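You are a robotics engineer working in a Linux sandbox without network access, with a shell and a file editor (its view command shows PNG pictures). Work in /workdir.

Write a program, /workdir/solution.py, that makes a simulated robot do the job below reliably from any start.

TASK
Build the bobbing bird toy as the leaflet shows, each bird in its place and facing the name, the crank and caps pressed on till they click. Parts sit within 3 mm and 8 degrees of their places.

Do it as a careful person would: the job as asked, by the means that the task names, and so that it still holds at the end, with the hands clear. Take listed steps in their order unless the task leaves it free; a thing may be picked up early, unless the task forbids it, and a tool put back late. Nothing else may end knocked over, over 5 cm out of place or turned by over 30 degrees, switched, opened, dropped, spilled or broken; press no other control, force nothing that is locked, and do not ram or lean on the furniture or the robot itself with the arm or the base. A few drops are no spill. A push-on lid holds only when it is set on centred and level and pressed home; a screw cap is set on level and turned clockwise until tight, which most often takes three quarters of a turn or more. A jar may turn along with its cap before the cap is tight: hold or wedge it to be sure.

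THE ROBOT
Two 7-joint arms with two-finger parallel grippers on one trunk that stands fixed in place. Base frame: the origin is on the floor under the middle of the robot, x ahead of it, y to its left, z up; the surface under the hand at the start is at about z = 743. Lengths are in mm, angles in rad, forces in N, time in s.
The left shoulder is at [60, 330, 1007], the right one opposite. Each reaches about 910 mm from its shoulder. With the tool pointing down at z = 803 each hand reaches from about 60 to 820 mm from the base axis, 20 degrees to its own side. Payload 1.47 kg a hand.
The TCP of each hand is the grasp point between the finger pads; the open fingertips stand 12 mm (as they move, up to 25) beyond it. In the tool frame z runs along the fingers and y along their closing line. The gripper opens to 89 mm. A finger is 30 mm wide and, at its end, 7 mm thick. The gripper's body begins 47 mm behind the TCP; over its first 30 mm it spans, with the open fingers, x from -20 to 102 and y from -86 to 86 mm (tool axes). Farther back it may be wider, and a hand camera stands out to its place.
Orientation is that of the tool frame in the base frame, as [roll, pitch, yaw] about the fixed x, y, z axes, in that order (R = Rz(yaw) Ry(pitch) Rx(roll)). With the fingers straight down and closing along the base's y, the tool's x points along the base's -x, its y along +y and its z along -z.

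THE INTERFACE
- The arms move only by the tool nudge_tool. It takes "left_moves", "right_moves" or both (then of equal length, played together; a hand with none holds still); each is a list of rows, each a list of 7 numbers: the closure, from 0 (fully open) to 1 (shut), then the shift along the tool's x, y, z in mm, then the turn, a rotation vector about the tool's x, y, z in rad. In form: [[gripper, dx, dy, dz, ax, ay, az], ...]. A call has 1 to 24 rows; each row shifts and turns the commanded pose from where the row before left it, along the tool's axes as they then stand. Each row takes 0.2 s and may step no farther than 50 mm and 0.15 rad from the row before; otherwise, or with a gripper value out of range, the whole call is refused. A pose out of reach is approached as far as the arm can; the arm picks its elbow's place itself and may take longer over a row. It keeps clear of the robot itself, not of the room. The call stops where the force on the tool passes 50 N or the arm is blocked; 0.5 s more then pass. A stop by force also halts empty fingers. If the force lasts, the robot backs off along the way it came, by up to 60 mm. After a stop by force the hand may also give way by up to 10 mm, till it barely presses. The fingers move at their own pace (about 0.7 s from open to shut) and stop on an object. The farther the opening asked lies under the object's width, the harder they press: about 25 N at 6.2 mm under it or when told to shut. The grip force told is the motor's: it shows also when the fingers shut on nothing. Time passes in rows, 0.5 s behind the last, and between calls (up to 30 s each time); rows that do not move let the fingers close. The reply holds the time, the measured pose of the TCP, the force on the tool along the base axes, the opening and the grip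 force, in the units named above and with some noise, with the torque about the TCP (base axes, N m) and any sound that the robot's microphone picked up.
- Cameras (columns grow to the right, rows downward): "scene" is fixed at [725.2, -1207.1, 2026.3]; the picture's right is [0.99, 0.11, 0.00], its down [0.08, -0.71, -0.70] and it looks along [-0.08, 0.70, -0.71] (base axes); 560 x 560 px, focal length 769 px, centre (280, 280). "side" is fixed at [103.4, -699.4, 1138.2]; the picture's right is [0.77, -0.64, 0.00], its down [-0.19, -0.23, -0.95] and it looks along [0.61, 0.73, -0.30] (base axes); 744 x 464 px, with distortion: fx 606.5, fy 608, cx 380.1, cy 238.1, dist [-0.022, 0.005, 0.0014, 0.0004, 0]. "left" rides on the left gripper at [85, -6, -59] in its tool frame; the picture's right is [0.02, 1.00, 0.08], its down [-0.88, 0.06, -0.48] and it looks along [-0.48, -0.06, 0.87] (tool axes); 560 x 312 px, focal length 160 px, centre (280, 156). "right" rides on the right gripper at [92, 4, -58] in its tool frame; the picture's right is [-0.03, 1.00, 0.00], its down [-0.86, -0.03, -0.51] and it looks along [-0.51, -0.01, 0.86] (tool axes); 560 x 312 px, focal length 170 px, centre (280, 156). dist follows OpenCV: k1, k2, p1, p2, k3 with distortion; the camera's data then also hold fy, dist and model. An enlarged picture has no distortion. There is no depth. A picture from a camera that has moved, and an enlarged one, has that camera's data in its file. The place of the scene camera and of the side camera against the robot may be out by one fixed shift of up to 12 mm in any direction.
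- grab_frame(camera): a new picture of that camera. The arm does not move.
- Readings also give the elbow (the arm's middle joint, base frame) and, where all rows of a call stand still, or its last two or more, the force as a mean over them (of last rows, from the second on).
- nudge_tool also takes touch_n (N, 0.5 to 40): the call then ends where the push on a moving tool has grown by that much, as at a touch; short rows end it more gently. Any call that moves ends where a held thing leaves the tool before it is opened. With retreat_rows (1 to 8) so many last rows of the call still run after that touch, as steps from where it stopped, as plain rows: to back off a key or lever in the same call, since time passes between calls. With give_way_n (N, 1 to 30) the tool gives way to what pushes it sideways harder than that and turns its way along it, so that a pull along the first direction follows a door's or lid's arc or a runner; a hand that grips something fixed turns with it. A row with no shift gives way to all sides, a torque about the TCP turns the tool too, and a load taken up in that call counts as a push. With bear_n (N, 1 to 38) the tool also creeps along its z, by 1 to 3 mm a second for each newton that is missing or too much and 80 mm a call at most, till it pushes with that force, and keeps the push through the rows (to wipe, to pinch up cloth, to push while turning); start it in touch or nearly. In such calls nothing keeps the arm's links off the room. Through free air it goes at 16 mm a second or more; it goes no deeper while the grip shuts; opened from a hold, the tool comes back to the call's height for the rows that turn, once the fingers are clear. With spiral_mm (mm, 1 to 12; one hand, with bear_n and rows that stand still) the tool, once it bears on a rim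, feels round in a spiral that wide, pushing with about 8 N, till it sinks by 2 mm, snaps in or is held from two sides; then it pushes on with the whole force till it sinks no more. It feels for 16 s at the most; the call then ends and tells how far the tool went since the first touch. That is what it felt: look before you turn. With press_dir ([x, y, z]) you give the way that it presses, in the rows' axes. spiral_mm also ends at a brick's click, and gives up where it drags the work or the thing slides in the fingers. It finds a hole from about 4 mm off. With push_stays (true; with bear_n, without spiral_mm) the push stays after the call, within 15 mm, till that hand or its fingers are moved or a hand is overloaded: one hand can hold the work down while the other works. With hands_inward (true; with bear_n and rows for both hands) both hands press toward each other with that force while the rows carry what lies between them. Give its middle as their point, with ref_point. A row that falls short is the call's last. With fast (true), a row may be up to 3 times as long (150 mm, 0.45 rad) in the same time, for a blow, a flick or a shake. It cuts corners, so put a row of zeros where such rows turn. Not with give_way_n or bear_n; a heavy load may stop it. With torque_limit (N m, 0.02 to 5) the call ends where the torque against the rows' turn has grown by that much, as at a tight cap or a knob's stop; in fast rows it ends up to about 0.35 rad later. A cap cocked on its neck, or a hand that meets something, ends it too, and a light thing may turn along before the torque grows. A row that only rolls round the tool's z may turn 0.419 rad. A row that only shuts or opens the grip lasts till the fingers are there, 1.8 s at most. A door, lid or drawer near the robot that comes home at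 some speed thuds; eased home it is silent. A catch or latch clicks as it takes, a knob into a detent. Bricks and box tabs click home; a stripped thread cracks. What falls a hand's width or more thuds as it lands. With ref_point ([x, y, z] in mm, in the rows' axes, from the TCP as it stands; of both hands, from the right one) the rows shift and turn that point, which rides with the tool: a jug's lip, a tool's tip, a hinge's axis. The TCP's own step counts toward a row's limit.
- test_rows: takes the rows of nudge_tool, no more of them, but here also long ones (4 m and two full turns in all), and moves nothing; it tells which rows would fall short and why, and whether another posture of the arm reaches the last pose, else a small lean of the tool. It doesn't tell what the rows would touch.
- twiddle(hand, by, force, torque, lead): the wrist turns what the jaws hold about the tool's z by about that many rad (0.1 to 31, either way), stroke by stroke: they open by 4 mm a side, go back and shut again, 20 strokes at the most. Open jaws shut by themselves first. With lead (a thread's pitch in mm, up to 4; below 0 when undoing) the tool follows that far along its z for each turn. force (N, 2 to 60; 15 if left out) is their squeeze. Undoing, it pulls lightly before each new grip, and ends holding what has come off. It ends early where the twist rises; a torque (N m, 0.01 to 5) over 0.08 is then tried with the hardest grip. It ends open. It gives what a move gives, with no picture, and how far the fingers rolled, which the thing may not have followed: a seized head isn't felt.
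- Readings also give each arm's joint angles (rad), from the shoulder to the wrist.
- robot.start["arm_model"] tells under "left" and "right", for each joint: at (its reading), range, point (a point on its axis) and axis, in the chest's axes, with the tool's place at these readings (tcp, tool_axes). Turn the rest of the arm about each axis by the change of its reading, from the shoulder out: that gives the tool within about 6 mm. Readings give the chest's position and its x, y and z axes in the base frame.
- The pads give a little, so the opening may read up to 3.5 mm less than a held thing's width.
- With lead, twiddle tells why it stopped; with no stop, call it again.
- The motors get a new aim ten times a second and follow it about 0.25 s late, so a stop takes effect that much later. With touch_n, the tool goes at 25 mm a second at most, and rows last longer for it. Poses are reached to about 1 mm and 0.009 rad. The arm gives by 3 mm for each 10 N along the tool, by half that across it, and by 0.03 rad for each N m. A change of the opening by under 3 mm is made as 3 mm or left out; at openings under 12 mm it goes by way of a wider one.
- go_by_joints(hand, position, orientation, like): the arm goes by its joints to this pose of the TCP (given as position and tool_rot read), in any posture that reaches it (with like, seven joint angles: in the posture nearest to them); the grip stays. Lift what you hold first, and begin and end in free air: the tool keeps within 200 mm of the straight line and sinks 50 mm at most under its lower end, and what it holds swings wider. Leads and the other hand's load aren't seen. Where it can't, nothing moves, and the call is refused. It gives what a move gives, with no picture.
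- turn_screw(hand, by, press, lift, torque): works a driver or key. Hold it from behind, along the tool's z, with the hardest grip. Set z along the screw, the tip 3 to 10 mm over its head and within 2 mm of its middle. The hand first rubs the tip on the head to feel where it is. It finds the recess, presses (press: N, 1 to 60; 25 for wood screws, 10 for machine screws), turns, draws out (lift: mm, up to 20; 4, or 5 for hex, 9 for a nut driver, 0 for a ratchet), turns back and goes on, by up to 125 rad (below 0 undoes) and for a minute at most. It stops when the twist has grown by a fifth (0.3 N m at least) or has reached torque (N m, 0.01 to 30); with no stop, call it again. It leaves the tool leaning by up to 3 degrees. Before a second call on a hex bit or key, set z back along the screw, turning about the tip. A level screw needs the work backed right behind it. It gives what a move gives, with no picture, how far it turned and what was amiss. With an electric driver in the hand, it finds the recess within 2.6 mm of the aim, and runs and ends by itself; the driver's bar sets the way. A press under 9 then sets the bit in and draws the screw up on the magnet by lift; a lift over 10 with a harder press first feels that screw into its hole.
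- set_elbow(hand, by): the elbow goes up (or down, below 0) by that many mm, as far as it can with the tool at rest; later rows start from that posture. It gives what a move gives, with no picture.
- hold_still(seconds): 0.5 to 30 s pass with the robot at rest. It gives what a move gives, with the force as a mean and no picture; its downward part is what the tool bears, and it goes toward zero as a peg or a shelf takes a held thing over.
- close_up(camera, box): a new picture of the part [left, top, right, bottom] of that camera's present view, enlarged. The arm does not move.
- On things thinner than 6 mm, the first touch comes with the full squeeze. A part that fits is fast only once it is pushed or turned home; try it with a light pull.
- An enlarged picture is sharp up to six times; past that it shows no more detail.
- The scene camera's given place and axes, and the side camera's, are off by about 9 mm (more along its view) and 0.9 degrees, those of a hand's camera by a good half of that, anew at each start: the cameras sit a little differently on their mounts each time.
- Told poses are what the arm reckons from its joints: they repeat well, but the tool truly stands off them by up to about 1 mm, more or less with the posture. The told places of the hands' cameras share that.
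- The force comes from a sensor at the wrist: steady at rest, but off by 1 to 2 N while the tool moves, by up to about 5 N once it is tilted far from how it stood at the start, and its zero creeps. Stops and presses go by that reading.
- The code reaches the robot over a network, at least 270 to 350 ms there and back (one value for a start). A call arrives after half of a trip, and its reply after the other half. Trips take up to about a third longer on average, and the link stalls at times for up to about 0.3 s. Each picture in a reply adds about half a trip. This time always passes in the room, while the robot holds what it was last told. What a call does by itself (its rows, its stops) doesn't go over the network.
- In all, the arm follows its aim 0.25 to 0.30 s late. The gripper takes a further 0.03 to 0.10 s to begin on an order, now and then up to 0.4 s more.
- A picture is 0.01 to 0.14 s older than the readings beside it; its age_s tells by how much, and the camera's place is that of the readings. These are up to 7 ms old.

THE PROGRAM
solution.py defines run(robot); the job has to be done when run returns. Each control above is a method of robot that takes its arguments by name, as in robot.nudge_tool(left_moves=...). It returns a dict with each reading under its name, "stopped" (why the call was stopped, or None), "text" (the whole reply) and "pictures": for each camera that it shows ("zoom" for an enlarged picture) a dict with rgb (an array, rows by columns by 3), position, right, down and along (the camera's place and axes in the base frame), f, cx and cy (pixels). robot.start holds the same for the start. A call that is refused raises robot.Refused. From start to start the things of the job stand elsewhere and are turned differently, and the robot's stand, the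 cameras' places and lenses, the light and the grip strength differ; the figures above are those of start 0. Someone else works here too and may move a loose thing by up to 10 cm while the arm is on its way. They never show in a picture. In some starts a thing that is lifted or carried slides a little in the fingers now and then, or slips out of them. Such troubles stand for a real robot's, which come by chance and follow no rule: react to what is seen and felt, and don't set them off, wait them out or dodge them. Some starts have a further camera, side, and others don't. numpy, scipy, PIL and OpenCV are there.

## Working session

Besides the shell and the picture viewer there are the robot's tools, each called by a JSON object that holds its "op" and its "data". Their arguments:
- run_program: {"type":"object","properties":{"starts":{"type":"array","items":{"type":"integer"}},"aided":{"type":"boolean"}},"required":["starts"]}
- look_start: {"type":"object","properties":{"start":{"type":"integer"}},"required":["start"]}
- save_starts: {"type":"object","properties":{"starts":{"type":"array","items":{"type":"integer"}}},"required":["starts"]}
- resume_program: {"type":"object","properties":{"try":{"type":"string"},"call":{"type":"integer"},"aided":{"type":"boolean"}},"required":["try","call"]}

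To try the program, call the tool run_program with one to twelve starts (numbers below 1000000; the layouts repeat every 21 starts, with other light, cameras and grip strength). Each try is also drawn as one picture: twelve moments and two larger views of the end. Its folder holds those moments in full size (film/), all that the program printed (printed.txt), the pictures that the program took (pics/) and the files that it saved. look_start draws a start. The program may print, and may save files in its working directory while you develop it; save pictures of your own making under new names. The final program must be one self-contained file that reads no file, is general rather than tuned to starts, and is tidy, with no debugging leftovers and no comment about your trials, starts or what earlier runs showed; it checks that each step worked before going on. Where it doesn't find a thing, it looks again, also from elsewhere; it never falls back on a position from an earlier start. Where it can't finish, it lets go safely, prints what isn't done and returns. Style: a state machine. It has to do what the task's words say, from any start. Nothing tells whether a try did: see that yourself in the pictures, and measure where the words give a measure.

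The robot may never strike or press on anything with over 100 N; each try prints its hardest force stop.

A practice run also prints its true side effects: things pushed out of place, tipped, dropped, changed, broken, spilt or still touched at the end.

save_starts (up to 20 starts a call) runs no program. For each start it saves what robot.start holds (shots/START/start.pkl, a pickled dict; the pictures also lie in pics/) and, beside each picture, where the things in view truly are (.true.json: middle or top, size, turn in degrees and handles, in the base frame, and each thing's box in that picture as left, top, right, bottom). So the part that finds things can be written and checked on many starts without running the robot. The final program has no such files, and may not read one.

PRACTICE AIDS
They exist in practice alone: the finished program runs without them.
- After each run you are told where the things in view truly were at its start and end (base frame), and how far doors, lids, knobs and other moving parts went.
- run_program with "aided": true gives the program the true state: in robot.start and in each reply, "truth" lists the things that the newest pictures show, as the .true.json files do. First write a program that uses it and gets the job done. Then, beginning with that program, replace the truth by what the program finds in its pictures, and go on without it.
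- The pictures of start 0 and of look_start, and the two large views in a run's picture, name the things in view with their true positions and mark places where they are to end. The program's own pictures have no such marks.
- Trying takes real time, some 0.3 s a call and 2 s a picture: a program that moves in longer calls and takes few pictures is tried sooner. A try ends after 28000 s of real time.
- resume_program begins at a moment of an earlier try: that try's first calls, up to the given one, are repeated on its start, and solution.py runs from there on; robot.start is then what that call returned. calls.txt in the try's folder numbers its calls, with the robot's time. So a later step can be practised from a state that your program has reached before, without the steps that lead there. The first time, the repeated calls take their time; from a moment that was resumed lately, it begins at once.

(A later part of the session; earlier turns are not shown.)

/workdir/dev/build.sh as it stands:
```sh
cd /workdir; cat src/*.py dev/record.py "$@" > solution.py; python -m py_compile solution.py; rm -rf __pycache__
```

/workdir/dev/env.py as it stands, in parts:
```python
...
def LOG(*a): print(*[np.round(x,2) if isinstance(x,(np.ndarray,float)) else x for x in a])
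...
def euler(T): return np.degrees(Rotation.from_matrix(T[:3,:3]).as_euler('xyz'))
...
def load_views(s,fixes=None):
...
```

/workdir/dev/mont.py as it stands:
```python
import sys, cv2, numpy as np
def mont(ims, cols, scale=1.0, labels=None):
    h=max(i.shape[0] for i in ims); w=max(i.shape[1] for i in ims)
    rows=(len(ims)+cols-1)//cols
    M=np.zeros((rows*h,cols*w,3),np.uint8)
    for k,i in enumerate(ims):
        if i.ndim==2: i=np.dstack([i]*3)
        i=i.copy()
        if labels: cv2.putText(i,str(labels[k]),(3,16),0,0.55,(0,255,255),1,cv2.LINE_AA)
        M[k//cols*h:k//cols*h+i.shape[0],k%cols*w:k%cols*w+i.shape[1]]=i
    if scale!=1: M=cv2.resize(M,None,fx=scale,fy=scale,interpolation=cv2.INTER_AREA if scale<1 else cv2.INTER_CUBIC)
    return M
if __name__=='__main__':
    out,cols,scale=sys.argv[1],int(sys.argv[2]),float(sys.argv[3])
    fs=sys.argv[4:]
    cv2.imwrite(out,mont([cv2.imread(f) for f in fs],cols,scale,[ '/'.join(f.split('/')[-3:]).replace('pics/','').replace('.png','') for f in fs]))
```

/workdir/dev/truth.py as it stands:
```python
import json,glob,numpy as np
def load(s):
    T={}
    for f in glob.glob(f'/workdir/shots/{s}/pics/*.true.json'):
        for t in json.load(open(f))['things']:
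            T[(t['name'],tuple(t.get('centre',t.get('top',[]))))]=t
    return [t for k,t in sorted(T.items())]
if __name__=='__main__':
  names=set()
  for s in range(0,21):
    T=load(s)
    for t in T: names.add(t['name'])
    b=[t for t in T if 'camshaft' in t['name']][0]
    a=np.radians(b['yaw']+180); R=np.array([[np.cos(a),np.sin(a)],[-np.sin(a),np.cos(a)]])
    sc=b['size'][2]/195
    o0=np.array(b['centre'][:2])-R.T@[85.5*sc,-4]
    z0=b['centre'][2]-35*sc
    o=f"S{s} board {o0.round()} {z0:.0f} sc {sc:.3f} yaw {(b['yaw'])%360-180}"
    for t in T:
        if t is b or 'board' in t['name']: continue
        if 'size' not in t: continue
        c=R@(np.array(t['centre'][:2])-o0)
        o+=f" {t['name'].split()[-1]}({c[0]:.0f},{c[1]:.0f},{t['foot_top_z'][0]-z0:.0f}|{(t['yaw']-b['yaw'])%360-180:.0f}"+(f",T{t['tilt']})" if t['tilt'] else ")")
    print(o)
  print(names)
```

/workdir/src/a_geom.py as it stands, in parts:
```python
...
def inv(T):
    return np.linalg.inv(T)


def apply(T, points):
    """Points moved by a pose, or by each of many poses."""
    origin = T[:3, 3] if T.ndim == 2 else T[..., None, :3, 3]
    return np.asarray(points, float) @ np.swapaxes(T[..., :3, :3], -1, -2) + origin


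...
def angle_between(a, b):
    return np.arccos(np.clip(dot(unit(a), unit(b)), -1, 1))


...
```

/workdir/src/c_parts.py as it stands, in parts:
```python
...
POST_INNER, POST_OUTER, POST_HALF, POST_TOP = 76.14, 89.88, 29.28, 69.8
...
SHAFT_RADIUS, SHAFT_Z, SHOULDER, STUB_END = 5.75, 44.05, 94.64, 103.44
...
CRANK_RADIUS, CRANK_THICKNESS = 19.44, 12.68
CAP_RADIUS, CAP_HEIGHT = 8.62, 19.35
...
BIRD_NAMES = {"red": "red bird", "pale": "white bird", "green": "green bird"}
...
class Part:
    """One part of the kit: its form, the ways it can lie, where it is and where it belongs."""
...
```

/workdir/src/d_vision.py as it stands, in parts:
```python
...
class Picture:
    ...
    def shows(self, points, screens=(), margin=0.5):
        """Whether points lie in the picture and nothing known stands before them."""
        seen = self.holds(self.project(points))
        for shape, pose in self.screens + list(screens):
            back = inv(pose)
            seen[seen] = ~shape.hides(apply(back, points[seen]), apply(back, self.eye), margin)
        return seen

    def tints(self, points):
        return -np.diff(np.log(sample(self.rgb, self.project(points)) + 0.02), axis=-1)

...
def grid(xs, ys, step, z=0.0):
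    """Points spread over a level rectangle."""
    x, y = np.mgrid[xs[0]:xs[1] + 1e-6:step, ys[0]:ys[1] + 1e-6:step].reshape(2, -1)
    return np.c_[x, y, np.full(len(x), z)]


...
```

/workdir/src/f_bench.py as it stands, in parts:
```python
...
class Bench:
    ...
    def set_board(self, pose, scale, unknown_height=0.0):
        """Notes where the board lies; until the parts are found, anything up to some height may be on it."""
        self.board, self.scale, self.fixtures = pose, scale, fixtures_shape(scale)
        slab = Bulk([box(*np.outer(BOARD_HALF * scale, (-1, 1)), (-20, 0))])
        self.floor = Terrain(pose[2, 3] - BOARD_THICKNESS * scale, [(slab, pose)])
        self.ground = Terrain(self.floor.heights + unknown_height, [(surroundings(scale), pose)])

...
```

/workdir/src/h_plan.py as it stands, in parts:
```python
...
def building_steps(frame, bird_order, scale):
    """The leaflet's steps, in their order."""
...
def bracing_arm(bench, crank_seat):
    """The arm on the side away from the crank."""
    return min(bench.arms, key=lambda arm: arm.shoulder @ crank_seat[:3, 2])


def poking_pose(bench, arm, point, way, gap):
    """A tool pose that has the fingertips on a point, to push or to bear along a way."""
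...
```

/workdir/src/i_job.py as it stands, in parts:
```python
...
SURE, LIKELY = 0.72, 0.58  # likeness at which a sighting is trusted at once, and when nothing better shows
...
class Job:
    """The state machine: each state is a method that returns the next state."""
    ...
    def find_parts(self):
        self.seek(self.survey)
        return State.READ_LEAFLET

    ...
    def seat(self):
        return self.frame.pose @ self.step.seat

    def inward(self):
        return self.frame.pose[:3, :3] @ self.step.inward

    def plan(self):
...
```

```bash
cd /workdir && cat > /tmp/x/t7.py <<'E'
exec(open('/workdir/dev/env.py').read())
GT=pickle.load(open('/tmp/x/gt.pkl','rb'))
def setup(s):
    global LOG,SURE
    fx,fr,k=pickle.load(open(f'/tmp/x/cal{s}.pkl','rb'))
    bench,K,P=load_views(s,fx); P=[p for p in P if p.tag in('survey',)]; b=GT[s][0]; bench.set_board(b,k)
    g=apply(b,grid((-140,140),(-340,340),10))
    for p in P: p.mat_tint=np.median(p.tints(g[p.shows(g)]),0)
    job=Job(bench.arms[0].robot); job.bench=bench; job.survey=P; job.frame=Part('frame',k); job.frame.pose=fr
    bench.parts=[job.frame]+[Part(kind, k) for kind in ("deck", "camshaft")] + [Part("bird", k, paint) for paint in BIRD_NAMES]+[Part(kind, k) for kind in ("crank", "rod", "rod", "rod", "cap", "cap")]
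    c=f'/tmp/x/parts{s}.pkl'
    if not os.path.exists(c):
        o=[s]; LOG=lambda *a: o.append(round(float(a[2 if a[0]=='found' else 1]),2)); SURE=.72 if s!=49 else .6
        t=time.time(); job.find_parts(); print(*o,'%.0fs'%(time.time()-t),'shaft',euler(inv(b)@bench.parts[2].pose).round())
        pickle.dump([p.pose for p in bench.parts],open(c,'wb'))
    for p,q in zip(bench.parts,pickle.load(open(c,'rb'))): p.pose=q
    job.steps=building_steps(job.frame,list(BIRD_NAMES),k); LOG=lambda *a:None
    return job,bench,fr,k
if __name__=='__main__':
  for s in map(int,sys.argv[1:]):
    job,bench,fr,k=setup(s)
    o=f'{s} L{s%21}'
    for st in job.steps:
        t=time.time()
        try: job.plan()
        except Trouble as e: pass
        h=job.hold; o+=f' | {st.name[:5]} {h.arm.side[0]} {h.cost:.1f}{"*" if h.set_down is not None else ""} t{np.degrees(angle_between(h.tool[:3,2],-Z)):.0f} {time.time()-t:.0f}s'
        if st.name=='crank':
            try: poking_pose(bench,bracing_arm(bench,job.seat()),apply(fr,np.array([-POST_OUTER,0,SHAFT_Z])*k),-job.inward(),30)
            except Trouble as e: o+=' NOBRACE'
        st.part=h.part; h.part.pose=job.seat()
        if st.clicks:
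            try: poking_pose(bench,h.arm,apply(job.seat(),Z*k*(CAP_HEIGHT if st.name=='cap' else CRANK_THICKNESS)),job.inward(),0)
            except Trouble as e: o+=' NOPOKE'
    print(o,flush=True)
E
export OMP_NUM_THREADS=1; (timeout 560 python /tmp/x/t7.py 42 43 45 48 49 > /tmp/x/o1 2>&1 &  timeout 560 python /tmp/x/t7.py 52 54 56 60 62 > /tmp/x/o2 2>&1; wait); cat /tmp/x/o1 /tmp/x/o2
```

```text
42 0.9 0.77 0.82 0.82 0.72 0.82 0.86 0.85 0.76 0.99 0.87 76s shaft [90. -6. -0.]
42 L0 | camsh r 1.0 t11 0s | crank r 3.2* t5 2s | deck r 0.0 t0 0s | cap r 0.6 t10 2s | cap l 23.4* t0 2s | rod l 1.0 t20 0s | rod l 0.7 t10 0s | rod l 0.4 t10 0s | red b r 0.5 t0 1s | white r 0.1 t0 0s | green r 0.3 t1 0s
43 0.79 0.86 0.84 0.92 0.85 0.83 0.81 0.99 0.93 0.79 0.98 87s shaft [90. -0.  0.]
43 L1 | camsh l 0.7 t10 0s | crank r 2.2 t15 1s | deck l 0.3 t6 0s | cap l 0.0 t0 0s | cap l 0.8 t10 0s | rod l 0.0 t0 0s | rod l 0.0 t0 0s | rod l 0.3 t0 0s | red b l 2.9 t28 1s | white r 2.6 t22 0s | green r 3.5 t14 0s
45 0.82 0.83 0.85 0.8 0.89 0.88 0.87 0.86 0.99 0.99 0.84 75s shaft [90. -1. -0.]
45 L3 | camsh r 1.1 t16 0s | crank r 0.4 t0 1s | deck r 0.1 t6 0s | cap l 0.0 t0 0s | cap l 3.1 t60 0s | rod l 0.3 t10 0s | rod l 0.4 t10 0s | rod l 0.7 t10 0s | red b r 0.8 t0 1s | white r 0.4 t10 0s | green r 0.0 t0 0s
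48 0.83 0.86 0.87 0.83 0.92 0.88 0.84 0.83 1.0 0.91 0.96 81s shaft [90. -2. -0.]
48 L6 | camsh l 1.3 t17 0s | crank r 1.2 t0 1s | deck l 0.3 t4 0s | cap l 0.2 t0 0s | cap l 0.9 t20 0s | rod l 0.0 t0 0s | rod l 0.1 t0 0s | rod l 0.4 t10 0s | red b r 3.9* t30 2s | white r 0.9 t20 0s | green r 1.1 t20 0s
49 0.9 0.7 0.71 0.63 0.63 0.71 0.88 0.84 0.84 0.77 0.99 69s shaft [94. -9.  2.]
49 L7 | camsh l 1.7 t19 0s | crank r 0.4 t0 1s | deck l 0.1 t0 0s | cap l 0.2 t0 0s | cap l 1.0 t20 0s | rod l 0.1 t0 0s | rod l 0.3 t10 0s | rod l 0.4 t10 0s | red b r 1.1 t30 1s | white r 1.1 t10 0s | green r 0.3 t0 0s
52 0.95 0.73 0.82 0.78 0.74 0.88 0.85 0.84 0.82 0.93 0.88 73s shaft [90. -3. -0.]
52 L10 | camsh l 0.5 t10 0s | crank r 1.7 t15 1s | deck l 0.6 t0 0s | cap l 0.3 t1 0s | cap l 0.6 t11 0s | rod l 0.0 t0 0s | rod l 0.0 t0 0s | rod l 0.0 t0 0s | red b r 2.6 t31 1s | white r 3.6 t22 0s | green l 3.8* t30 2s
54 0.97 0.81 0.82 0.81 0.8 0.89 0.87 0.83 0.81 0.97 0.94 52s shaft [90.  1.  0.]
54 L12 | camsh r 4.6* t17 1s | crank r 2.8* t0 3s NOPOKE | deck l 0.3 t0 0s | cap l 0.7 t10 0s | cap l 2.7 t40 0s | rod l 0.5 t10 0s | rod l 0.3 t10 0s | rod l 0.4 t10 0s | red b r 0.3 t10 1s | white r 0.6 t10 0s | green r 0.7 t20 0s
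56 0.8 0.86 0.84 0.77 0.83 0.88 0.87 0.84 1.0 0.95 0.91 73s shaft [90. -1. -0.]
56 L14 | camsh r 0.8 t10 0s | crank r 0.5 t0 1s | deck l 0.9 t17 0s | cap r 0.2 t0 1s | cap l 0.9 t10 0s | rod l 0.0 t0 0s | rod l 0.0 t0 0s | rod l 0.0 t0 0s | red b r 0.0 t0 1s | white r 0.1 t0 0s | green r 0.0 t0 0s
60 0.8 0.82 0.76 0.82 0.89 0.86 0.85 0.8 0.95 0.94 0.86 68s shaft [90. -1.  0.]
60 L18 | camsh r 1.1 t16 0s | crank r 0.4 t0 1s | deck r 0.1 t5 0s | cap l 0.0 t0 0s | cap r 0.0 t0 0s | rod l 0.0 t0 0s | rod l 0.0 t0 0s | rod l 0.2 t0 0s | red b r 0.0 t0 1s | white r 1.4 t10 0s | green r 0.5 t10 0s
62 0.81 0.84 0.8 0.83 0.87 0.83 0.81 0.75 0.97 0.93 0.85 73s shaft [90.  1.  0.]
62 L20 | camsh l 0.5 t10 0s | crank l 0.9 t0 1s | deck l 0.7 t8 0s | cap l 0.0 t0 1s | cap l 0.1 t0 0s | rod l 0.0 t0 0s | rod l 0.0 t0 0s | rod l 0.0 t0 0s | red b r 0.4 t10 1s | white l 0.4 t10 0s | green r 1.8 t14 0s
```

View /workdir/start0/pics/000_side.png

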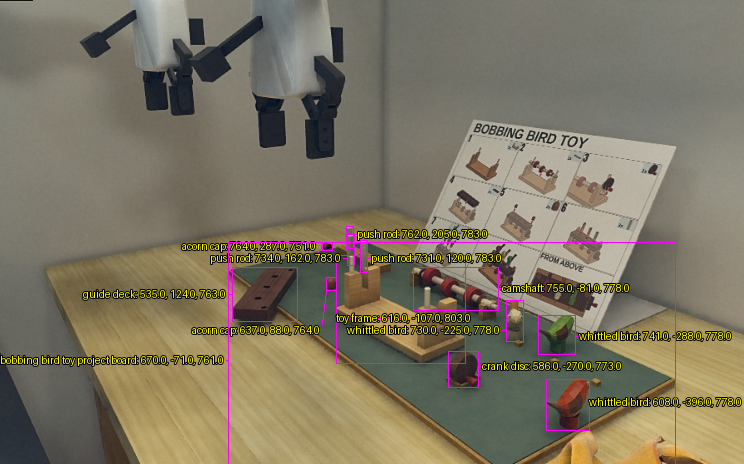

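```bash
cd /workdir && sh dev/build.sh
```

```text
(no output)
```

{"op": "run_program", "data": {"starts": [4,14,20]}}

```text
start 4: the program ran to its end; ended at 498 s after 278 calls; force stops 0; side effects: none; picture: runs/009_start4/film.png
truly, at the start (base frame, mm): toy frame middle [550.0, -47.0, 797.0], turned -91.0 degrees; camshaft middle [692.0, -74.0, 772.0], turned -180.0 degrees; guide deck middle [459.0, -5.0, 756.0], turned 80.0 degrees; push rod middle [676.0, 220.0, 777.0], turned 84.0 degrees; whittled bird middle [753.0, -347.0, 772.0], turned -49.0 degrees; push rod middle [677.0, 171.0, 777.0], turned 175.0 degrees; whittled bird middle [571.0, -334.0, 772.0], turned 58.0 degrees; push rod middle [648.0, 128.0, 777.0], turned -164.0 degrees; whittled bird middle [683.0, -232.0, 772.0], turned 115.0 degrees; acorn cap middle [740.0, 186.0, 757.0], turned 104.0 degrees; acorn cap middle [636.0, -31.0, 757.0], turned -35.0 degrees; crank disc middle [534.0, -281.0, 767.0], turned 0.0 degrees; bobbing bird toy project board middle [604.0, -70.0, 754.0], turned -90.0 degrees; duster middle [528.0, -513.0, 755.0], its own corners [[615.0, -515.0, 736.0], [502.0, -577.0, 736.0], [530.0, -464.0, 736.0], [591.0, -499.0, 773.0]], 18% lying open
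truly, at the end (base frame, mm): toy frame middle [551.0, 13.0, 797.0], turned -87.0 degrees; camshaft middle [550.0, 10.0, 793.0], turned 3.0 degrees; guide deck middle [532.0, -37.0, 823.0], turned -88.0 degrees; push rod middle [676.0, 220.0, 777.0], turned 84.0 degrees; whittled bird middle [753.0, -347.0, 772.0], turned -49.0 degrees; push rod middle [677.0, 171.0, 777.0], turned 175.0 degrees; whittled bird middle [571.0, -334.0, 772.0], turned 58.0 degrees; push rod middle [648.0, 128.0, 777.0], turned -164.0 degrees; whittled bird middle [683.0, -232.0, 772.0], turned 115.0 degrees; acorn cap middle [740.0, 186.0, 757.0], turned 104.0 degrees; acorn cap middle [636.0, -31.0, 757.0], turned -35.0 degrees; crank disc middle [556.0, -96.0, 792.0], turned 3.0 degrees; duster middle [528.0, -513.0, 755.0], its own corners [[615.0, -515.0, 736.0], [502.0, -576.0, 736.0], [530.0, -464.0, 736.0], [591.0, -499.0, 774.0]], 17% lying open
deck: the frame isn't where it was
deck: the frame isn't where it was
deck: no hand can take it where it lies
deck: not found: deck
sim 497 s, real 623 s, cpu 157 s, calls 278

start 14: the program ran to its end; ended at 368 s after 212 calls; force stops 0; side effects: none; picture: runs/009_start14/film.png
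truly, at the start (base frame, mm): toy frame middle [574.0, -25.0, 789.0], turned -102.0 degrees; camshaft middle [710.0, -39.0, 765.0], turned -178.0 degrees; guide deck middle [452.0, 27.0, 746.0], turned -87.0 degrees; push rod middle [667.0, 228.0, 770.0], turned -4.0 degrees; whittled bird middle [665.0, -330.0, 765.0], turned -14.0 degrees; push rod middle [689.0, 196.0, 770.0], turned -180.0 degrees; whittled bird middle [734.0, -335.0, 765.0], turned 146.0 degrees; push rod middle [690.0, 149.0, 770.0], turned 94.0 degrees; whittled bird middle [615.0, -212.0, 765.0], turned -161.0 degrees; acorn cap middle [752.0, 203.0, 751.0], turned -9.0 degrees; acorn cap middle [659.0, -44.0, 751.0], turned 155.0 degrees; crank disc middle [563.0, -243.0, 761.0], turned 2.0 degrees; bobbing bird toy project board middle [625.0, -38.0, 748.0], turned -88.0 degrees
truly, at the end (base frame, mm): toy frame middle [558.0, 37.0, 789.0], turned -100.0 degrees; camshaft middle [558.0, 33.0, 786.0], turned 170.0 degrees; guide deck middle [603.0, -30.0, 760.0], turned -98.0 degrees; push rod middle [667.0, 228.0, 770.0], turned -4.0 degrees; whittled bird middle [665.0, -330.0, 765.0], turned -14.0 degrees; push rod middle [689.0, 196.0, 770.0], turned -180.0 degrees; whittled bird middle [734.0, -335.0, 765.0], turned 146.0 degrees; push rod middle [690.0, 149.0, 770.0], turned 94.0 degrees; whittled bird middle [615.0, -212.0, 765.0], turned -161.0 degrees; acorn cap middle [752.0, 203.0, 751.0], turned -9.0 degrees; acorn cap middle [659.0, -44.0, 751.0], turned 155.0 degrees; crank disc middle [540.0, -68.0, 785.0], turned -10.0 degrees; duster middle [549.0, -487.0, 750.0], its own corners [[636.0, -489.0, 731.0], [524.0, -551.0, 731.0], [550.0, -438.0, 731.0], [612.0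, -472.0, 768.0]], 18% lying open
deck: the frame isn't where it was
deck: not found: deck
Traceback (most recent call last):
  File "solution.py", line 1722, in run
    try: _run(_REC)
         ~~~~^^^^^^
  File "solution.py", line 1691, in run
    Job(robot).run()
    ~~~~~~~~~~~~~~^^
  File "solution.py", line 1347, in run
    state = getattr(self, state.name.lower())()
  File "solution.py", line 1674, in recover
    pictures = self.bench.look_round(apply(part.pose, part.shape.centre), 120, 2)
                                     ~~~~~^^^^^^^^^^^^^^^^^^^^^^^^^^^^^^
  File "solution.py", line 58, in apply
    origin = T[:3, 3] if T.ndim == 2 else T[..., None, :3, 3]
                         ^^^^^^
AttributeError: 'NoneType' object has no attribute 'ndim'

sim 368 s, real 489 s, cpu 145 s, calls 212

start 20: the program ran to its end; ended at 667 s after 367 calls; force stops 0; side effects: bt deck is still touched; picture: runs/009_start20/film.png
truly, at the start (base frame, mm): toy frame middle [554.0, 150.0, 800.0], turned 108.0 degrees; camshaft middle [691.0, 37.0, 777.0], turned -180.0 degrees; guide deck middle [428.0, 63.0, 758.0], turned -106.0 degrees; push rod middle [675.0, 314.0, 781.0], turned 178.0 degrees; whittled bird middle [579.0, -246.0, 777.0], turned 139.0 degrees; push rod middle [675.0, 268.0, 781.0], turned 174.0 degrees; whittled bird middle [590.0, -114.0, 777.0], turned -4.0 degrees; push rod middle [648.0, 229.0, 781.0], turned -176.0 degrees; whittled bird middle [751.0, -244.0, 777.0], turned -40.0 degrees; acorn cap middle [704.0, 361.0, 763.0], turned -114.0 degrees; acorn cap middle [713.0, 143.0, 763.0], turned 19.0 degrees; crank disc middle [542.0, -159.0, 772.0], turned 1.0 degrees; bobbing bird toy project board middle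 [607.0, 40.0, 760.0], turned -90.0 degrees
truly, at the end (base frame, mm): toy frame middle [557.0, 101.0, 800.0], turned 108.0 degrees; camshaft middle [556.0, 104.0, 797.0], turned 18.0 degrees; guide deck middle [433.0, 337.0, 1039.0], turned -45.0 degrees; push rod middle [675.0, 314.0, 781.0], turned 178.0 degrees; whittled bird middle [579.0, -246.0, 777.0], turned 139.0 degrees; push rod middle [675.0, 268.0, 781.0], turned 174.0 degrees; whittled bird middle [590.0, -114.0, 777.0], turned -4.0 degrees; push rod middle [648.0, 229.0, 781.0], turned -176.0 degrees; whittled bird middle [751.0, -244.0, 777.0], turned -40.0 degrees; acorn cap middle [704.0, 361.0, 763.0], turned -114.0 degrees; acorn cap middle [713.0, 143.0, 763.0], turned 19.0 degrees; crank disc middle [525.0, 199.0, 796.0], turned 18.0 degrees; duster middle [544.0, -406.0, 762.0], its own corners [[631.0, -406.0, 743.0], [520.0, -470.0, 743.0], [545.0, -357.0, 743.0], [607.0, -390.0, 780.0]], 18% lying open
getting ready: not found: green bird
deck: it isn't where it was
deck: the frame isn't where it was
deck: the frame isn't where it was
deck: the frame isn't where it was
sim 667 s, real 876 s, cpu 305 s, calls 367
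```

```bash
cd /workdir; awk '/== PLAN/{p=1} p' runs/009_start4/log.txt | cut -c1-260 | grep -v '^left_\|^right_\|^chest\|^time_s' | head -170
```

```text
[59] == PLAN
[59] hold camshaft 0.14 right [ -0.     1.    -0.     1.     0.     0.02   0.02  -0.    -1.   690.12 -69.9  784.71] False
[59] == APPROACH
  [60] 120s nudge r [429.8, -353.4, 1052.0] F[0.0, 0.0, 0.2] gap 40.8  {"right joints allow a turn about the tool's z of": [1.745, -6.283]}
  [61] 125s go_by r [689.3, -69.9, 839.4] F[-0.3, -0.2, -0.1] gap 40.8  
[62] follow camshaft 0.87 [-0.47  0.2  -0.01] [-0.    0.   -0.04]
[62] == GRASP
  [63] 128s nudge r [689.3, -70.0, 811.2] F[-0.3, 0.0, -0.1] gap 40.8  {"right joints allow a turn about the tool's z of": [4.538, -2.094]}
  [64] 130s nudge r [689.6, -70.3, 784.3] F[-0.2, 0.1, 0.1] gap 40.8 {'touch_n': 8} {"right joints allow a turn about the tool's z of": [4.538, -2.094]}
[64] settle [ 0.6   0.07 -0.4 ] [0.65 6.72 5.79]
  [65] 132s nudge r [689.1, -69.2, 784.5] F[-0.3, -0.1, -0.1] gap 40.8  {"right joints allow a turn about the tool's z of": [4.538, -2.094]}
[65] settle [-0.5   0.56 -0.19] [-0.37 -2.05 -3.44]
  [66] 133s nudge r [689.7, -70.4, 784.2] F[-0.2, -0.1, 0.1] gap 40.8  {"right joints allow a turn about the tool's z of": [4.538, -2.094]}
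[66] settle [ 0.7  -0.04 -0.5 ] [-0.37 -2.05 -3.44]
  [67] 134s nudge r [690.3, -69.0, 784.5] F[0.0, -0.1, -0.1] gap 40.8  {"right joints allow a turn about the tool's z of": [4.538, -2.094]}
  [68] 136s nudge r [690.4, -69.1, 784.6] F[-0.2, -0.1, -0.1] gap 31.2  {"right joints allow a turn about the tool's z of": [4.538, -2.094]}
  [69] 138s nudge r [689.5, -69.4, 839.1] F[-0.3, -0.1, -0.8] gap 31.2  {"right joints allow a turn about the tool's z of": [4.538, -2.094]}
[70] in hand camshaft 0.84 [-0.54 -0.14 -0.38] [-0.19 -0.12  0.33]
[70] == CARRY
  [71] 140s nudge r [689.3, -69.4, 899.3] F[-0.1, 0.1, -0.6] gap 31.2  {"right joints allow a turn about the tool's z of": [4.538, -2.094]}
  [72] 142s go_by r [548.1, -46.2, 899.4] F[-0.2, 0.0, -0.4] gap 31.2  
  [73] 143s nudge r [548.5, -45.7, 856.5] F[-0.4, 0.0, -0.2] gap 31.2  {"right joints allow a turn about the tool's z of": [4.712, -2.618]}
[73] == LINE_UP
[74] in hand camshaft 0.81 [-0.02  0.04 -0.06] [ 0.04 -0.01 -0.03]
[75] follow frame 0.83 [-0.31  0.09  0.01] [ 0.    0.   -0.03]
[75] == INSERT
[75] settle [-0.25 -0.3  16.41] [-1.94 -2.64 -4.07]
  [76] 146s nudge r [548.3, -45.5, 841.4] F[-0.5, 0.0, -0.3] gap 31.2  {"right joints allow a turn about the tool's z of": [4.712, -2.618]}
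[76] settle [-0.36 -0.17  1.31] [-0.97 -2.61  3.93]
  [77] 147s nudge r [548.2, -45.5, 838.8] F[-0.2, 0.0, -0.3] gap 31.2  {"right joints allow a turn about the tool's z of": [4.712, -2.618]}
[77] settle [-0.35 -0.08 -1.29] [-0.93 -2.64 -5.07]
  [78] 148s nudge r [547.5, -46.6, 839.9] F[-0.3, 0.0, -0.5] gap 31.2  {"right joints allow a turn about the tool's z of": [4.712, -2.618]}
  [79] 153s nudge r [548.4, -46.1, 806.1] F[-1.4, -0.5, 2.9] gap 31.2 {'touch_n': 6} {"right joints allow a turn about the tool's z of": [4.712, -2.618]}
[79] short 0.75 time_s: 152.7
right joints allow a turn about the tool's z of: [4.712, -2.618]
[79] == RELEASE
  [80] 154s nudge r [548.2, -46.2, 804.4] F[-0.4, 0.0, -0.1] gap 40.8  {"right joints allow a turn about the tool's z of": [4.712, -2.618]}
  [81] 156s nudge r [547.5, -46.3, 859.2] F[-0.3, 0.0, -0.3] gap 40.8  {"right joints allow a turn about the tool's z of": [4.712, -2.618]}
[81] == CHECK
[82] follow frame 0.88 [ 0.27 -0.24  0.03] [0.   0.   0.17]
[83] check camshaft 0.85 [0.26 0.65 0.05] [-0.08  0.05  0.55]
[83] == PLAN
[83] hold crank 0.4 right [  -0.01    1.     -0.      1.      0.01    0.      0.     -0.     -1.    534.55 -281.46  781.73] False
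[83] == APPROACH
  [84] 160s nudge r [547.6, -46.3, 859.3] F[-0.2, 0.1, -0.2] gap 48.9  {"right joints allow a turn about the tool's z of": [4.712, -2.618]}
  [85] 162s nudge r [547.5, -46.3, 896.2] F[-0.4, 0.0, -0.2] gap 48.9  {"right joints allow a turn about the tool's z of": [4.712, -2.094]}
  [86] 163s go_by r [534.0, -281.9, 896.9] F[-0.3, -0.2, 0.1] gap 48.9  
  [87] 165s nudge r [534.5, -281.2, 836.4] F[-0.3, 0.0, 0.1] gap 48.9  {"right joints allow a turn about the tool's z of": [5.236, -1.571]}
[88] follow crank 0.97 [-0.08  0.37 -0.01] [-0.    0.   -0.23]
[88] == GRASP
  [89] 167s nudge r [535.1, -280.9, 806.7] F[-0.4, 0.0, -0.2] gap 48.9  {"right joints allow a turn about the tool's z of": [5.236, -2.269]}
  [90] 169s nudge r [534.0, -281.3, 781.6] F[-0.3, 0.0, 0.0] gap 48.9 {'touch_n': 8} {"right joints allow a turn about the tool's z of": [5.236, -2.269]}
[90] settle [ 0.21  0.42 -0.12] [ 3.6  -1.99 -5.61]
  [91] 170s nudge r [534.9, -280.8, 781.6] F[-0.2, 0.0, 0.0] gap 48.9  {"right joints allow a turn about the tool's z of": [5.236, -2.269]}
[91] settle [-0.28 -0.48 -0.12] [ 3.59 -2.01  3.39]
  [92] 171s nudge r [534.0, -281.3, 781.2] F[-0.3, 0.1, -0.2] gap 48.9  {"right joints allow a turn about the tool's z of": [5.236, -2.269]}
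[92] settle [ 0.21  0.42 -0.52] [-4.59  0.01  3.39]
  [93] 172s nudge r [535.1, -280.8, 782.7] F[-0.3, -0.1, -0.2] gap 48.9  {"right joints allow a turn about the tool's z of": [5.236, -2.269]}
  [94] 174s nudge r [535.1, -280.8, 782.6] F[-0.2, 0.0, -0.2] gap 38.7  {"right joints allow a turn about the tool's z of": [5.236, -2.269]}
  [95] 176s nudge r [533.8, -281.0, 837.6] F[-0.3, 0.0, -0.4] gap 38.7  {"right joints allow a turn about the tool's z of": [5.236, -1.571]}
[96] in hand crank 0.96 [-0.12 -0.04  1.  ] [ 0.01  0.49 -0.74]
[96] == CARRY
  [97] 179s go_by r [547.1, -186.1, 807.6] F[-0.3, -0.1, -0.2] gap 38.7  
[97] == LINE_UP
[98] in hand crank 0.59 [-0.04  0.04  0.07] [-0.03  0.03 -0.19]
[99] follow frame 0.96 [0.06 0.24 0.03] [ 0.    0.   -0.02]
[100] follow camshaft 0.92 [ 0.47 -0.15  0.04] [ 0.    0.   -0.04]
[100] host [ 0.41 -0.15  0.  ]
  [101] 183s nudge l [429.7, 286.3, 1051.8] F[0.2, -0.4, -0.3] gap 29.7  {"left joints allow a turn about the tool's z of": [6.283, -1.571]}
  [102] 185s go_by l [553.6, 74.4, 851.5] F[-0.2, -0.6, -0.4] gap 29.7  
  [103] 186s nudge l [553.7, 76.1, 811.9] F[0.1, -0.2, 0.2] gap 29.7  {"left joints allow a turn about the tool's z of": [5.585, -1.571]}
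  [104] 188s nudge l [553.6, 64.0, 812.0] F[-0.5, 1.7, 0.5] gap 29.7 {'touch_n': 4} {"left joints allow a turn about the tool's z of": [5.585, -1.396]}
[104] == INSERT
[104] settle [18.27  0.56 -0.26] [-1.3  -1.99  5.8 ]
  [105] 190s nudge r [548.6, -167.0, 808.2] F[-0.4, 0.1, -0.2] gap 38.7  {"right joints allow a turn about the tool's z of": [4.887, -2.443]}
[105] settle [-0.87 -0.26  0.48] [-1.38 -2.   -4.2 ]
  [106] 192s nudge r [548.5, -168.0, 806.9] F[-0.4, -0.1, -0.4] gap 38.7  {"right joints allow a turn about the tool's z of": [4.887, -2.443]}
[106] settle [ 0.12 -0.21 -0.83] [1.89 6.01 3.8 ]
  [107] 193s nudge r [548.6, -167.9, 808.2] F[-0.2, -0.1, -0.5] gap 38.7  {"right joints allow a turn about the tool's z of": [4.887, -2.443]}
  [108] 196s nudge r [548.5, -157.1, 807.6] F[-0.3, -0.7, -0.2] gap 38.7 {'touch_n': 6} {'stopped': "stopped in row 7 (right hand): the force on the tool changed by as much as was asked; the commanded pose now lies on the row's line, as far along as the tool g
[108] short 1.11 time_s: 195.6
right joints allow a turn about the tool's z of: [4.887, -2.443]
stopped in row 7 (right hand): the force on the tool changed by as much as was asked; the commanded pose now lies on the row's line, as far along as the tool got
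  [109] 198s nudge r [550.1, -149.8, 807.8] F[-0.9, -12.2, 1.6] gap 38.7 {'bear_n': 15} {"right joints allow a turn about the tool's z of": [4.887, -2.618]}
[109] bear 15 -6.23 time_s: 197.7
right joints allow a turn about the tool's z of: [4.887, -2.618]
  [110] 200s nudge r [551.6, -140.4, 807.3] F[-2.1, -20.9, 3.9] gap 38.7 {'bear_n': 25} {"right joints allow a turn about the tool's z of": [4.887, -2.618], 'heard': 'snap'}
[110] bear 25 -15.66 time_s: 199.8
right joints allow a turn about the tool's z of: [4.887, -2.618]
heard: snap
  [111] 202s nudge r [553.9, -131.1, 807.2] F[-3.1, -33.5, 6.3] gap 38.7 {'bear_n': 38} {"right joints allow a turn about the tool's z of": [4.712, -2.618]}
[111] bear 38 -25.02 time_s: 202.0
right joints allow a turn about the tool's z of: [4.712, -2.618]
[111] == RELEASE
  [112] 204s nudge l [557.8, 91.5, 809.9] F[1.3, 20.0, 0.0] gap 30.0  {"left joints allow a turn about the tool's z of": [5.585, -1.571]}
  [113] 205s nudge r [552.8, -123.6, 806.1] F[-1.3, -25.1, 3.0] gap 48.9  {"right joints allow a turn about the tool's z of": [4.712, -2.618]}
  [114] 207s nudge r [550.1, -120.5, 859.5] F[-2.1, -19.6, 0.1] gap 48.9  {"right joints allow a turn about the tool's z of": [4.712, -2.094]}
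  [115] 210s go_by l [430.0, 285.5, 1048.8] F[0.0, -0.4, 0.0] gap 29.7  
[115] == CHECK
[116] follow frame 0.49 [-4.22  2.79  0.01] [0.   0.   2.14]
[117] check crank 0.07 [  7.15  -2.51 -28.57] [13.83 -0.65 -0.17]
[117] == PLAN
[117] hold deck 0.0 left [ -0.17  -0.98  -0.    -0.98   0.17   0.     0.     0.    -1.   459.29  -5.   773.24] False
[117] == APPROACH
  [118] 213s nudge r [549.1, -107.4, 902.4] F[-0.5, 0.0, -0.6] gap 48.3  {"right joints allow a turn about the tool's z of": [4.712, -2.094]}
  [119] 217s go_by r [430.5, -355.3, 1048.3] F[-0.4, -0.1, -0.4] gap 48.3  
  [120] 219s nudge l [430.0, 285.7, 1048.4] F[0.3, -0.2, -0.1] gap 64.8  {"left joints allow a turn about the tool's z of": [6.283, -1.571]}
  [121] 224s go_by l [459.6, -5.8, 828.5] F[0.1, -0.2, 0.2] gap 64.8  
[122] follow deck 0.96 [-0.25  0.17 -0.01] [ 0.    0.   -0.02]
[122] == GRASP
  [123] 226s nudge l [458.6, -4.3, 797.4] F[0.0, -0.3, 0.0] gap 64.8  {"left joints allow a turn about the tool's z of": [2.618, -4.712]}
  [124] 228s nudge l [459.4, -4.9, 775.0] F[-0.8, 0.3, 2.5] gap 64.8 {'touch_n': 8} {"left joints allow a turn about the tool's z of": [2.618, -4.712]}
[124] settle [-0.02  0.38  1.76] [-7.6  -3.99  1.68]
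  [125] 229s nudge l [460.1, -5.1, 775.1] F[-1.1, 1.1, 5.4] gap 65.1  {"left joints allow a turn about the tool's z of": [2.618, -4.712]}
[125] settle [-0.09  1.1   1.86] [-4.59  0.01  2.66]
  [126] 230s nudge l [459.8, -5.1, 775.1] F[-0.2, 1.5, 8.4] gap 65.1  {"left joints allow a turn about the tool's z of": [2.618, -4.712]}
[126] settle [-0.14  0.8   1.86] [-1.6  -2.    4.66]
  [127] 232s nudge l [459.6, -4.9, 774.9] F[-0.4, 1.5, 9.7] gap 65.7  {"left joints allow a turn about the tool's z of": [2.618, -4.712]}
  [128] 234s nudge l [460.1, -5.3, 774.9] F[-0.5, 1.2, 10.9] gap 55.2  {"left joints allow a turn about the tool's z of": [2.618, -4.712]}
  [129] 235s nudge l [457.3, -4.5, 823.7] F[0.1, -0.3, -0.9] gap 55.2  {"left joints allow a turn about the tool's z of": [2.618, -4.712]}
[130] in hand deck 0.94 [-0.65 -0.04  1.16] [-0.1  -0.11  0.02]
[130] == CARRY
  [131] 237s nudge l [457.7, -4.7, 863.9] F[0.5, -0.2, -1.1] gap 55.2  {"left joints allow a turn about the tool's z of": [2.094, -4.712]}
  [132] 242s go_by l [550.8, -46.3, 893.6] F[0.2, -0.2, -1.1] gap 54.9  
[132] == LINE_UP
[133] in hand deck 0.91 [-0.01 -0.02  0.07] [-0.12  0.01  0.05]
[134] follow frame 0.0 [0. 0. 0.] [ 0.  0. -0.]
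[134] TROUBLE the frame isn't where it was
[134] == RECOVER
  [135] 245s nudge l [550.8, -46.2, 893.7] F[0.1, -0.4, -0.1] gap 64.8  {"left joints allow a turn about the tool's z of": [5.76, -1.047]}
  [136] 247s nudge l [551.0, -46.3, 948.9] F[0.3, 0.0, 0.2] gap 64.8  {"left joints allow a turn about the tool's z of": [5.585, -0.873]}
  [137] 250s go_by l [429.5, 285.6, 1047.7] F[0.3, -0.1, -0.3] gap 64.8  
  [138] 253s go_by r [540.0, -91.2, 1095.1] F[-0.6, -0.4, -0.4] gap 48.3  
  [141] 258s go_by r [467.3, -119.6, 1062.1] F[-0.3, 0.0, -0.2] gap 48.3  
[142] found deck 0.9 [534.5  -40.19 823.69] [ 0.15 -0.98  0.15] [-0.02  0.15  0.99]
[142] == PLAN
[142] hold deck 0.16 right [ -0.15   0.98  -0.15   0.99   0.15  -0.01   0.02  -0.15  -0.99 534.24 -37.72 839.96] False
[142] == APPROACH
  [143] 266s nudge r [467.4, -119.5, 1061.8] F[-0.4, 0.0, -0.1] gap 64.5  {"right joints allow a turn about the tool's z of": [5.236, -2.443]}
  [144] 268s go_by r [535.0, -38.0, 895.0] F[-0.6, 0.0, -0.6] gap 64.5  
[145] follow deck 0.91 [-0.27  0.24  0.03] [-0.   -0.   -0.05]
[145] == GRASP
  [146] 270s nudge r [533.5, -38.1, 864.9] F[-0.3, -0.2, 0.0] gap 64.5  {"right joints allow a turn about the tool's z of": [4.712, -2.269]}
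  [147] 272s nudge r [534.1, -36.8, 840.2] F[-0.6, -0.3, -0.3] gap 64.5 {'touch_n': 8} {"right joints allow a turn about the tool's z of": [4.712, -2.269]}
[147] settle [-0.61 -0.22  0.31] [-3.75  4.27  1.07]
  [148] 274s nudge r [534.2, -38.1, 840.3] F[-0.5, -0.2, -0.4] gap 64.5  {"right joints allow a turn about the tool's z of": [4.712, -2.269]}
[148] settle [ 0.69 -0.13  0.2 ] [-3.75  4.27  1.07]
  [149] 275s nudge r [533.9, -37.1, 839.3] F[-0.5, -0.4, -0.3] gap 64.5  {"right joints allow a turn about the tool's z of": [4.712, -2.269]}
[149] settle [-0.48  0.02 -0.63] [ 5.25 -6.74  1.14]
  [150] 276s nudge r [534.0, -37.4, 839.9] F[-0.4, -0.1, -0.4] gap 64.5  {"right joints allow a turn about the tool's z of": [4.712, -2.269]}
  [151] 277s nudge r [533.9, -37.5, 839.7] F[-0.4, -0.2, -0.3] gap 55.2  {"right joints allow a turn about the tool's z of": [4.712, -2.269]}
  [152] 279s nudge r [534.3, -37.6, 896.0] F[-0.5, -0.2, -1.7] gap 55.2  {"right joints allow a turn about the tool's z of": [4.712, -2.094]}
[153] in hand deck 0.92 [ 0.34 -0.06 -0.47] [-0.22  0.04 -0.43]
[153] == CARRY
  [154] 281s go_by r [550.7, -46.4, 892.0] F[-0.6, -0.3, -1.3] gap 55.2  
[154] == LINE_UP
[155] in hand deck 0.91 [ 0.01 -0.06 -0.04] [0.04 0.   0.03]
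[156] follow frame 0.07 [0.78 1.16 0.  ] [ 0.    0.   -0.08]
[156] TROUBLE the frame isn't where it was
[156] == RECOVER
  [157] 284s nudge r [550.9, -46.7, 892.1] F[-0.4, -0.1, -0.3] gap 64.8  {"right joints allow a turn about the tool's z of": [4.712, -2.618]}
  [158] 286s nudge r [551.6, -47.0, 947.0] F[-0.5, -0.2, -0.6] gap 64.8  {"right joints allow a turn about the tool's z of": [4.189, -2.094]}
  [159] 289s go_by r [512.0, 32.5, 1074.3] F[-0.5, -0.6, -0.9] gap 64.8  
  [161] 293s go_by r [482.3, -100.2, 1083.9] F[-0.4, 0.0, -0.3] gap 64.8  
  [163] 306s go_by r [430.0, -354.4, 1048.6] F[-0.5, -0.2, -0.2] gap 64.8  
  [164] 309s go_by l [444.8, -11.7, 963.8] F[0.3, -0.5, -0.5] gap 64.8  
  [171] 317s go_by l [624.3, 77.8, 1028.8] F[0.4, -0.6, -0.5] gap 64.8  
  [176] 322s go_by l [565.0, 168.0, 1025.3] F[0.3, -0.2, -0.1] gap 64.8  
  [183] 331s go_by l [429.8, 285.8, 1048.3] F[0.6, 0.0, 0.1] gap 64.8  
  [184] 336s go_by r [616.6, -202.8, 1012.0] F[-0.4, -0.6, -0.8] gap 64.8  
```

View /workdir/runs/009_start4/film.png

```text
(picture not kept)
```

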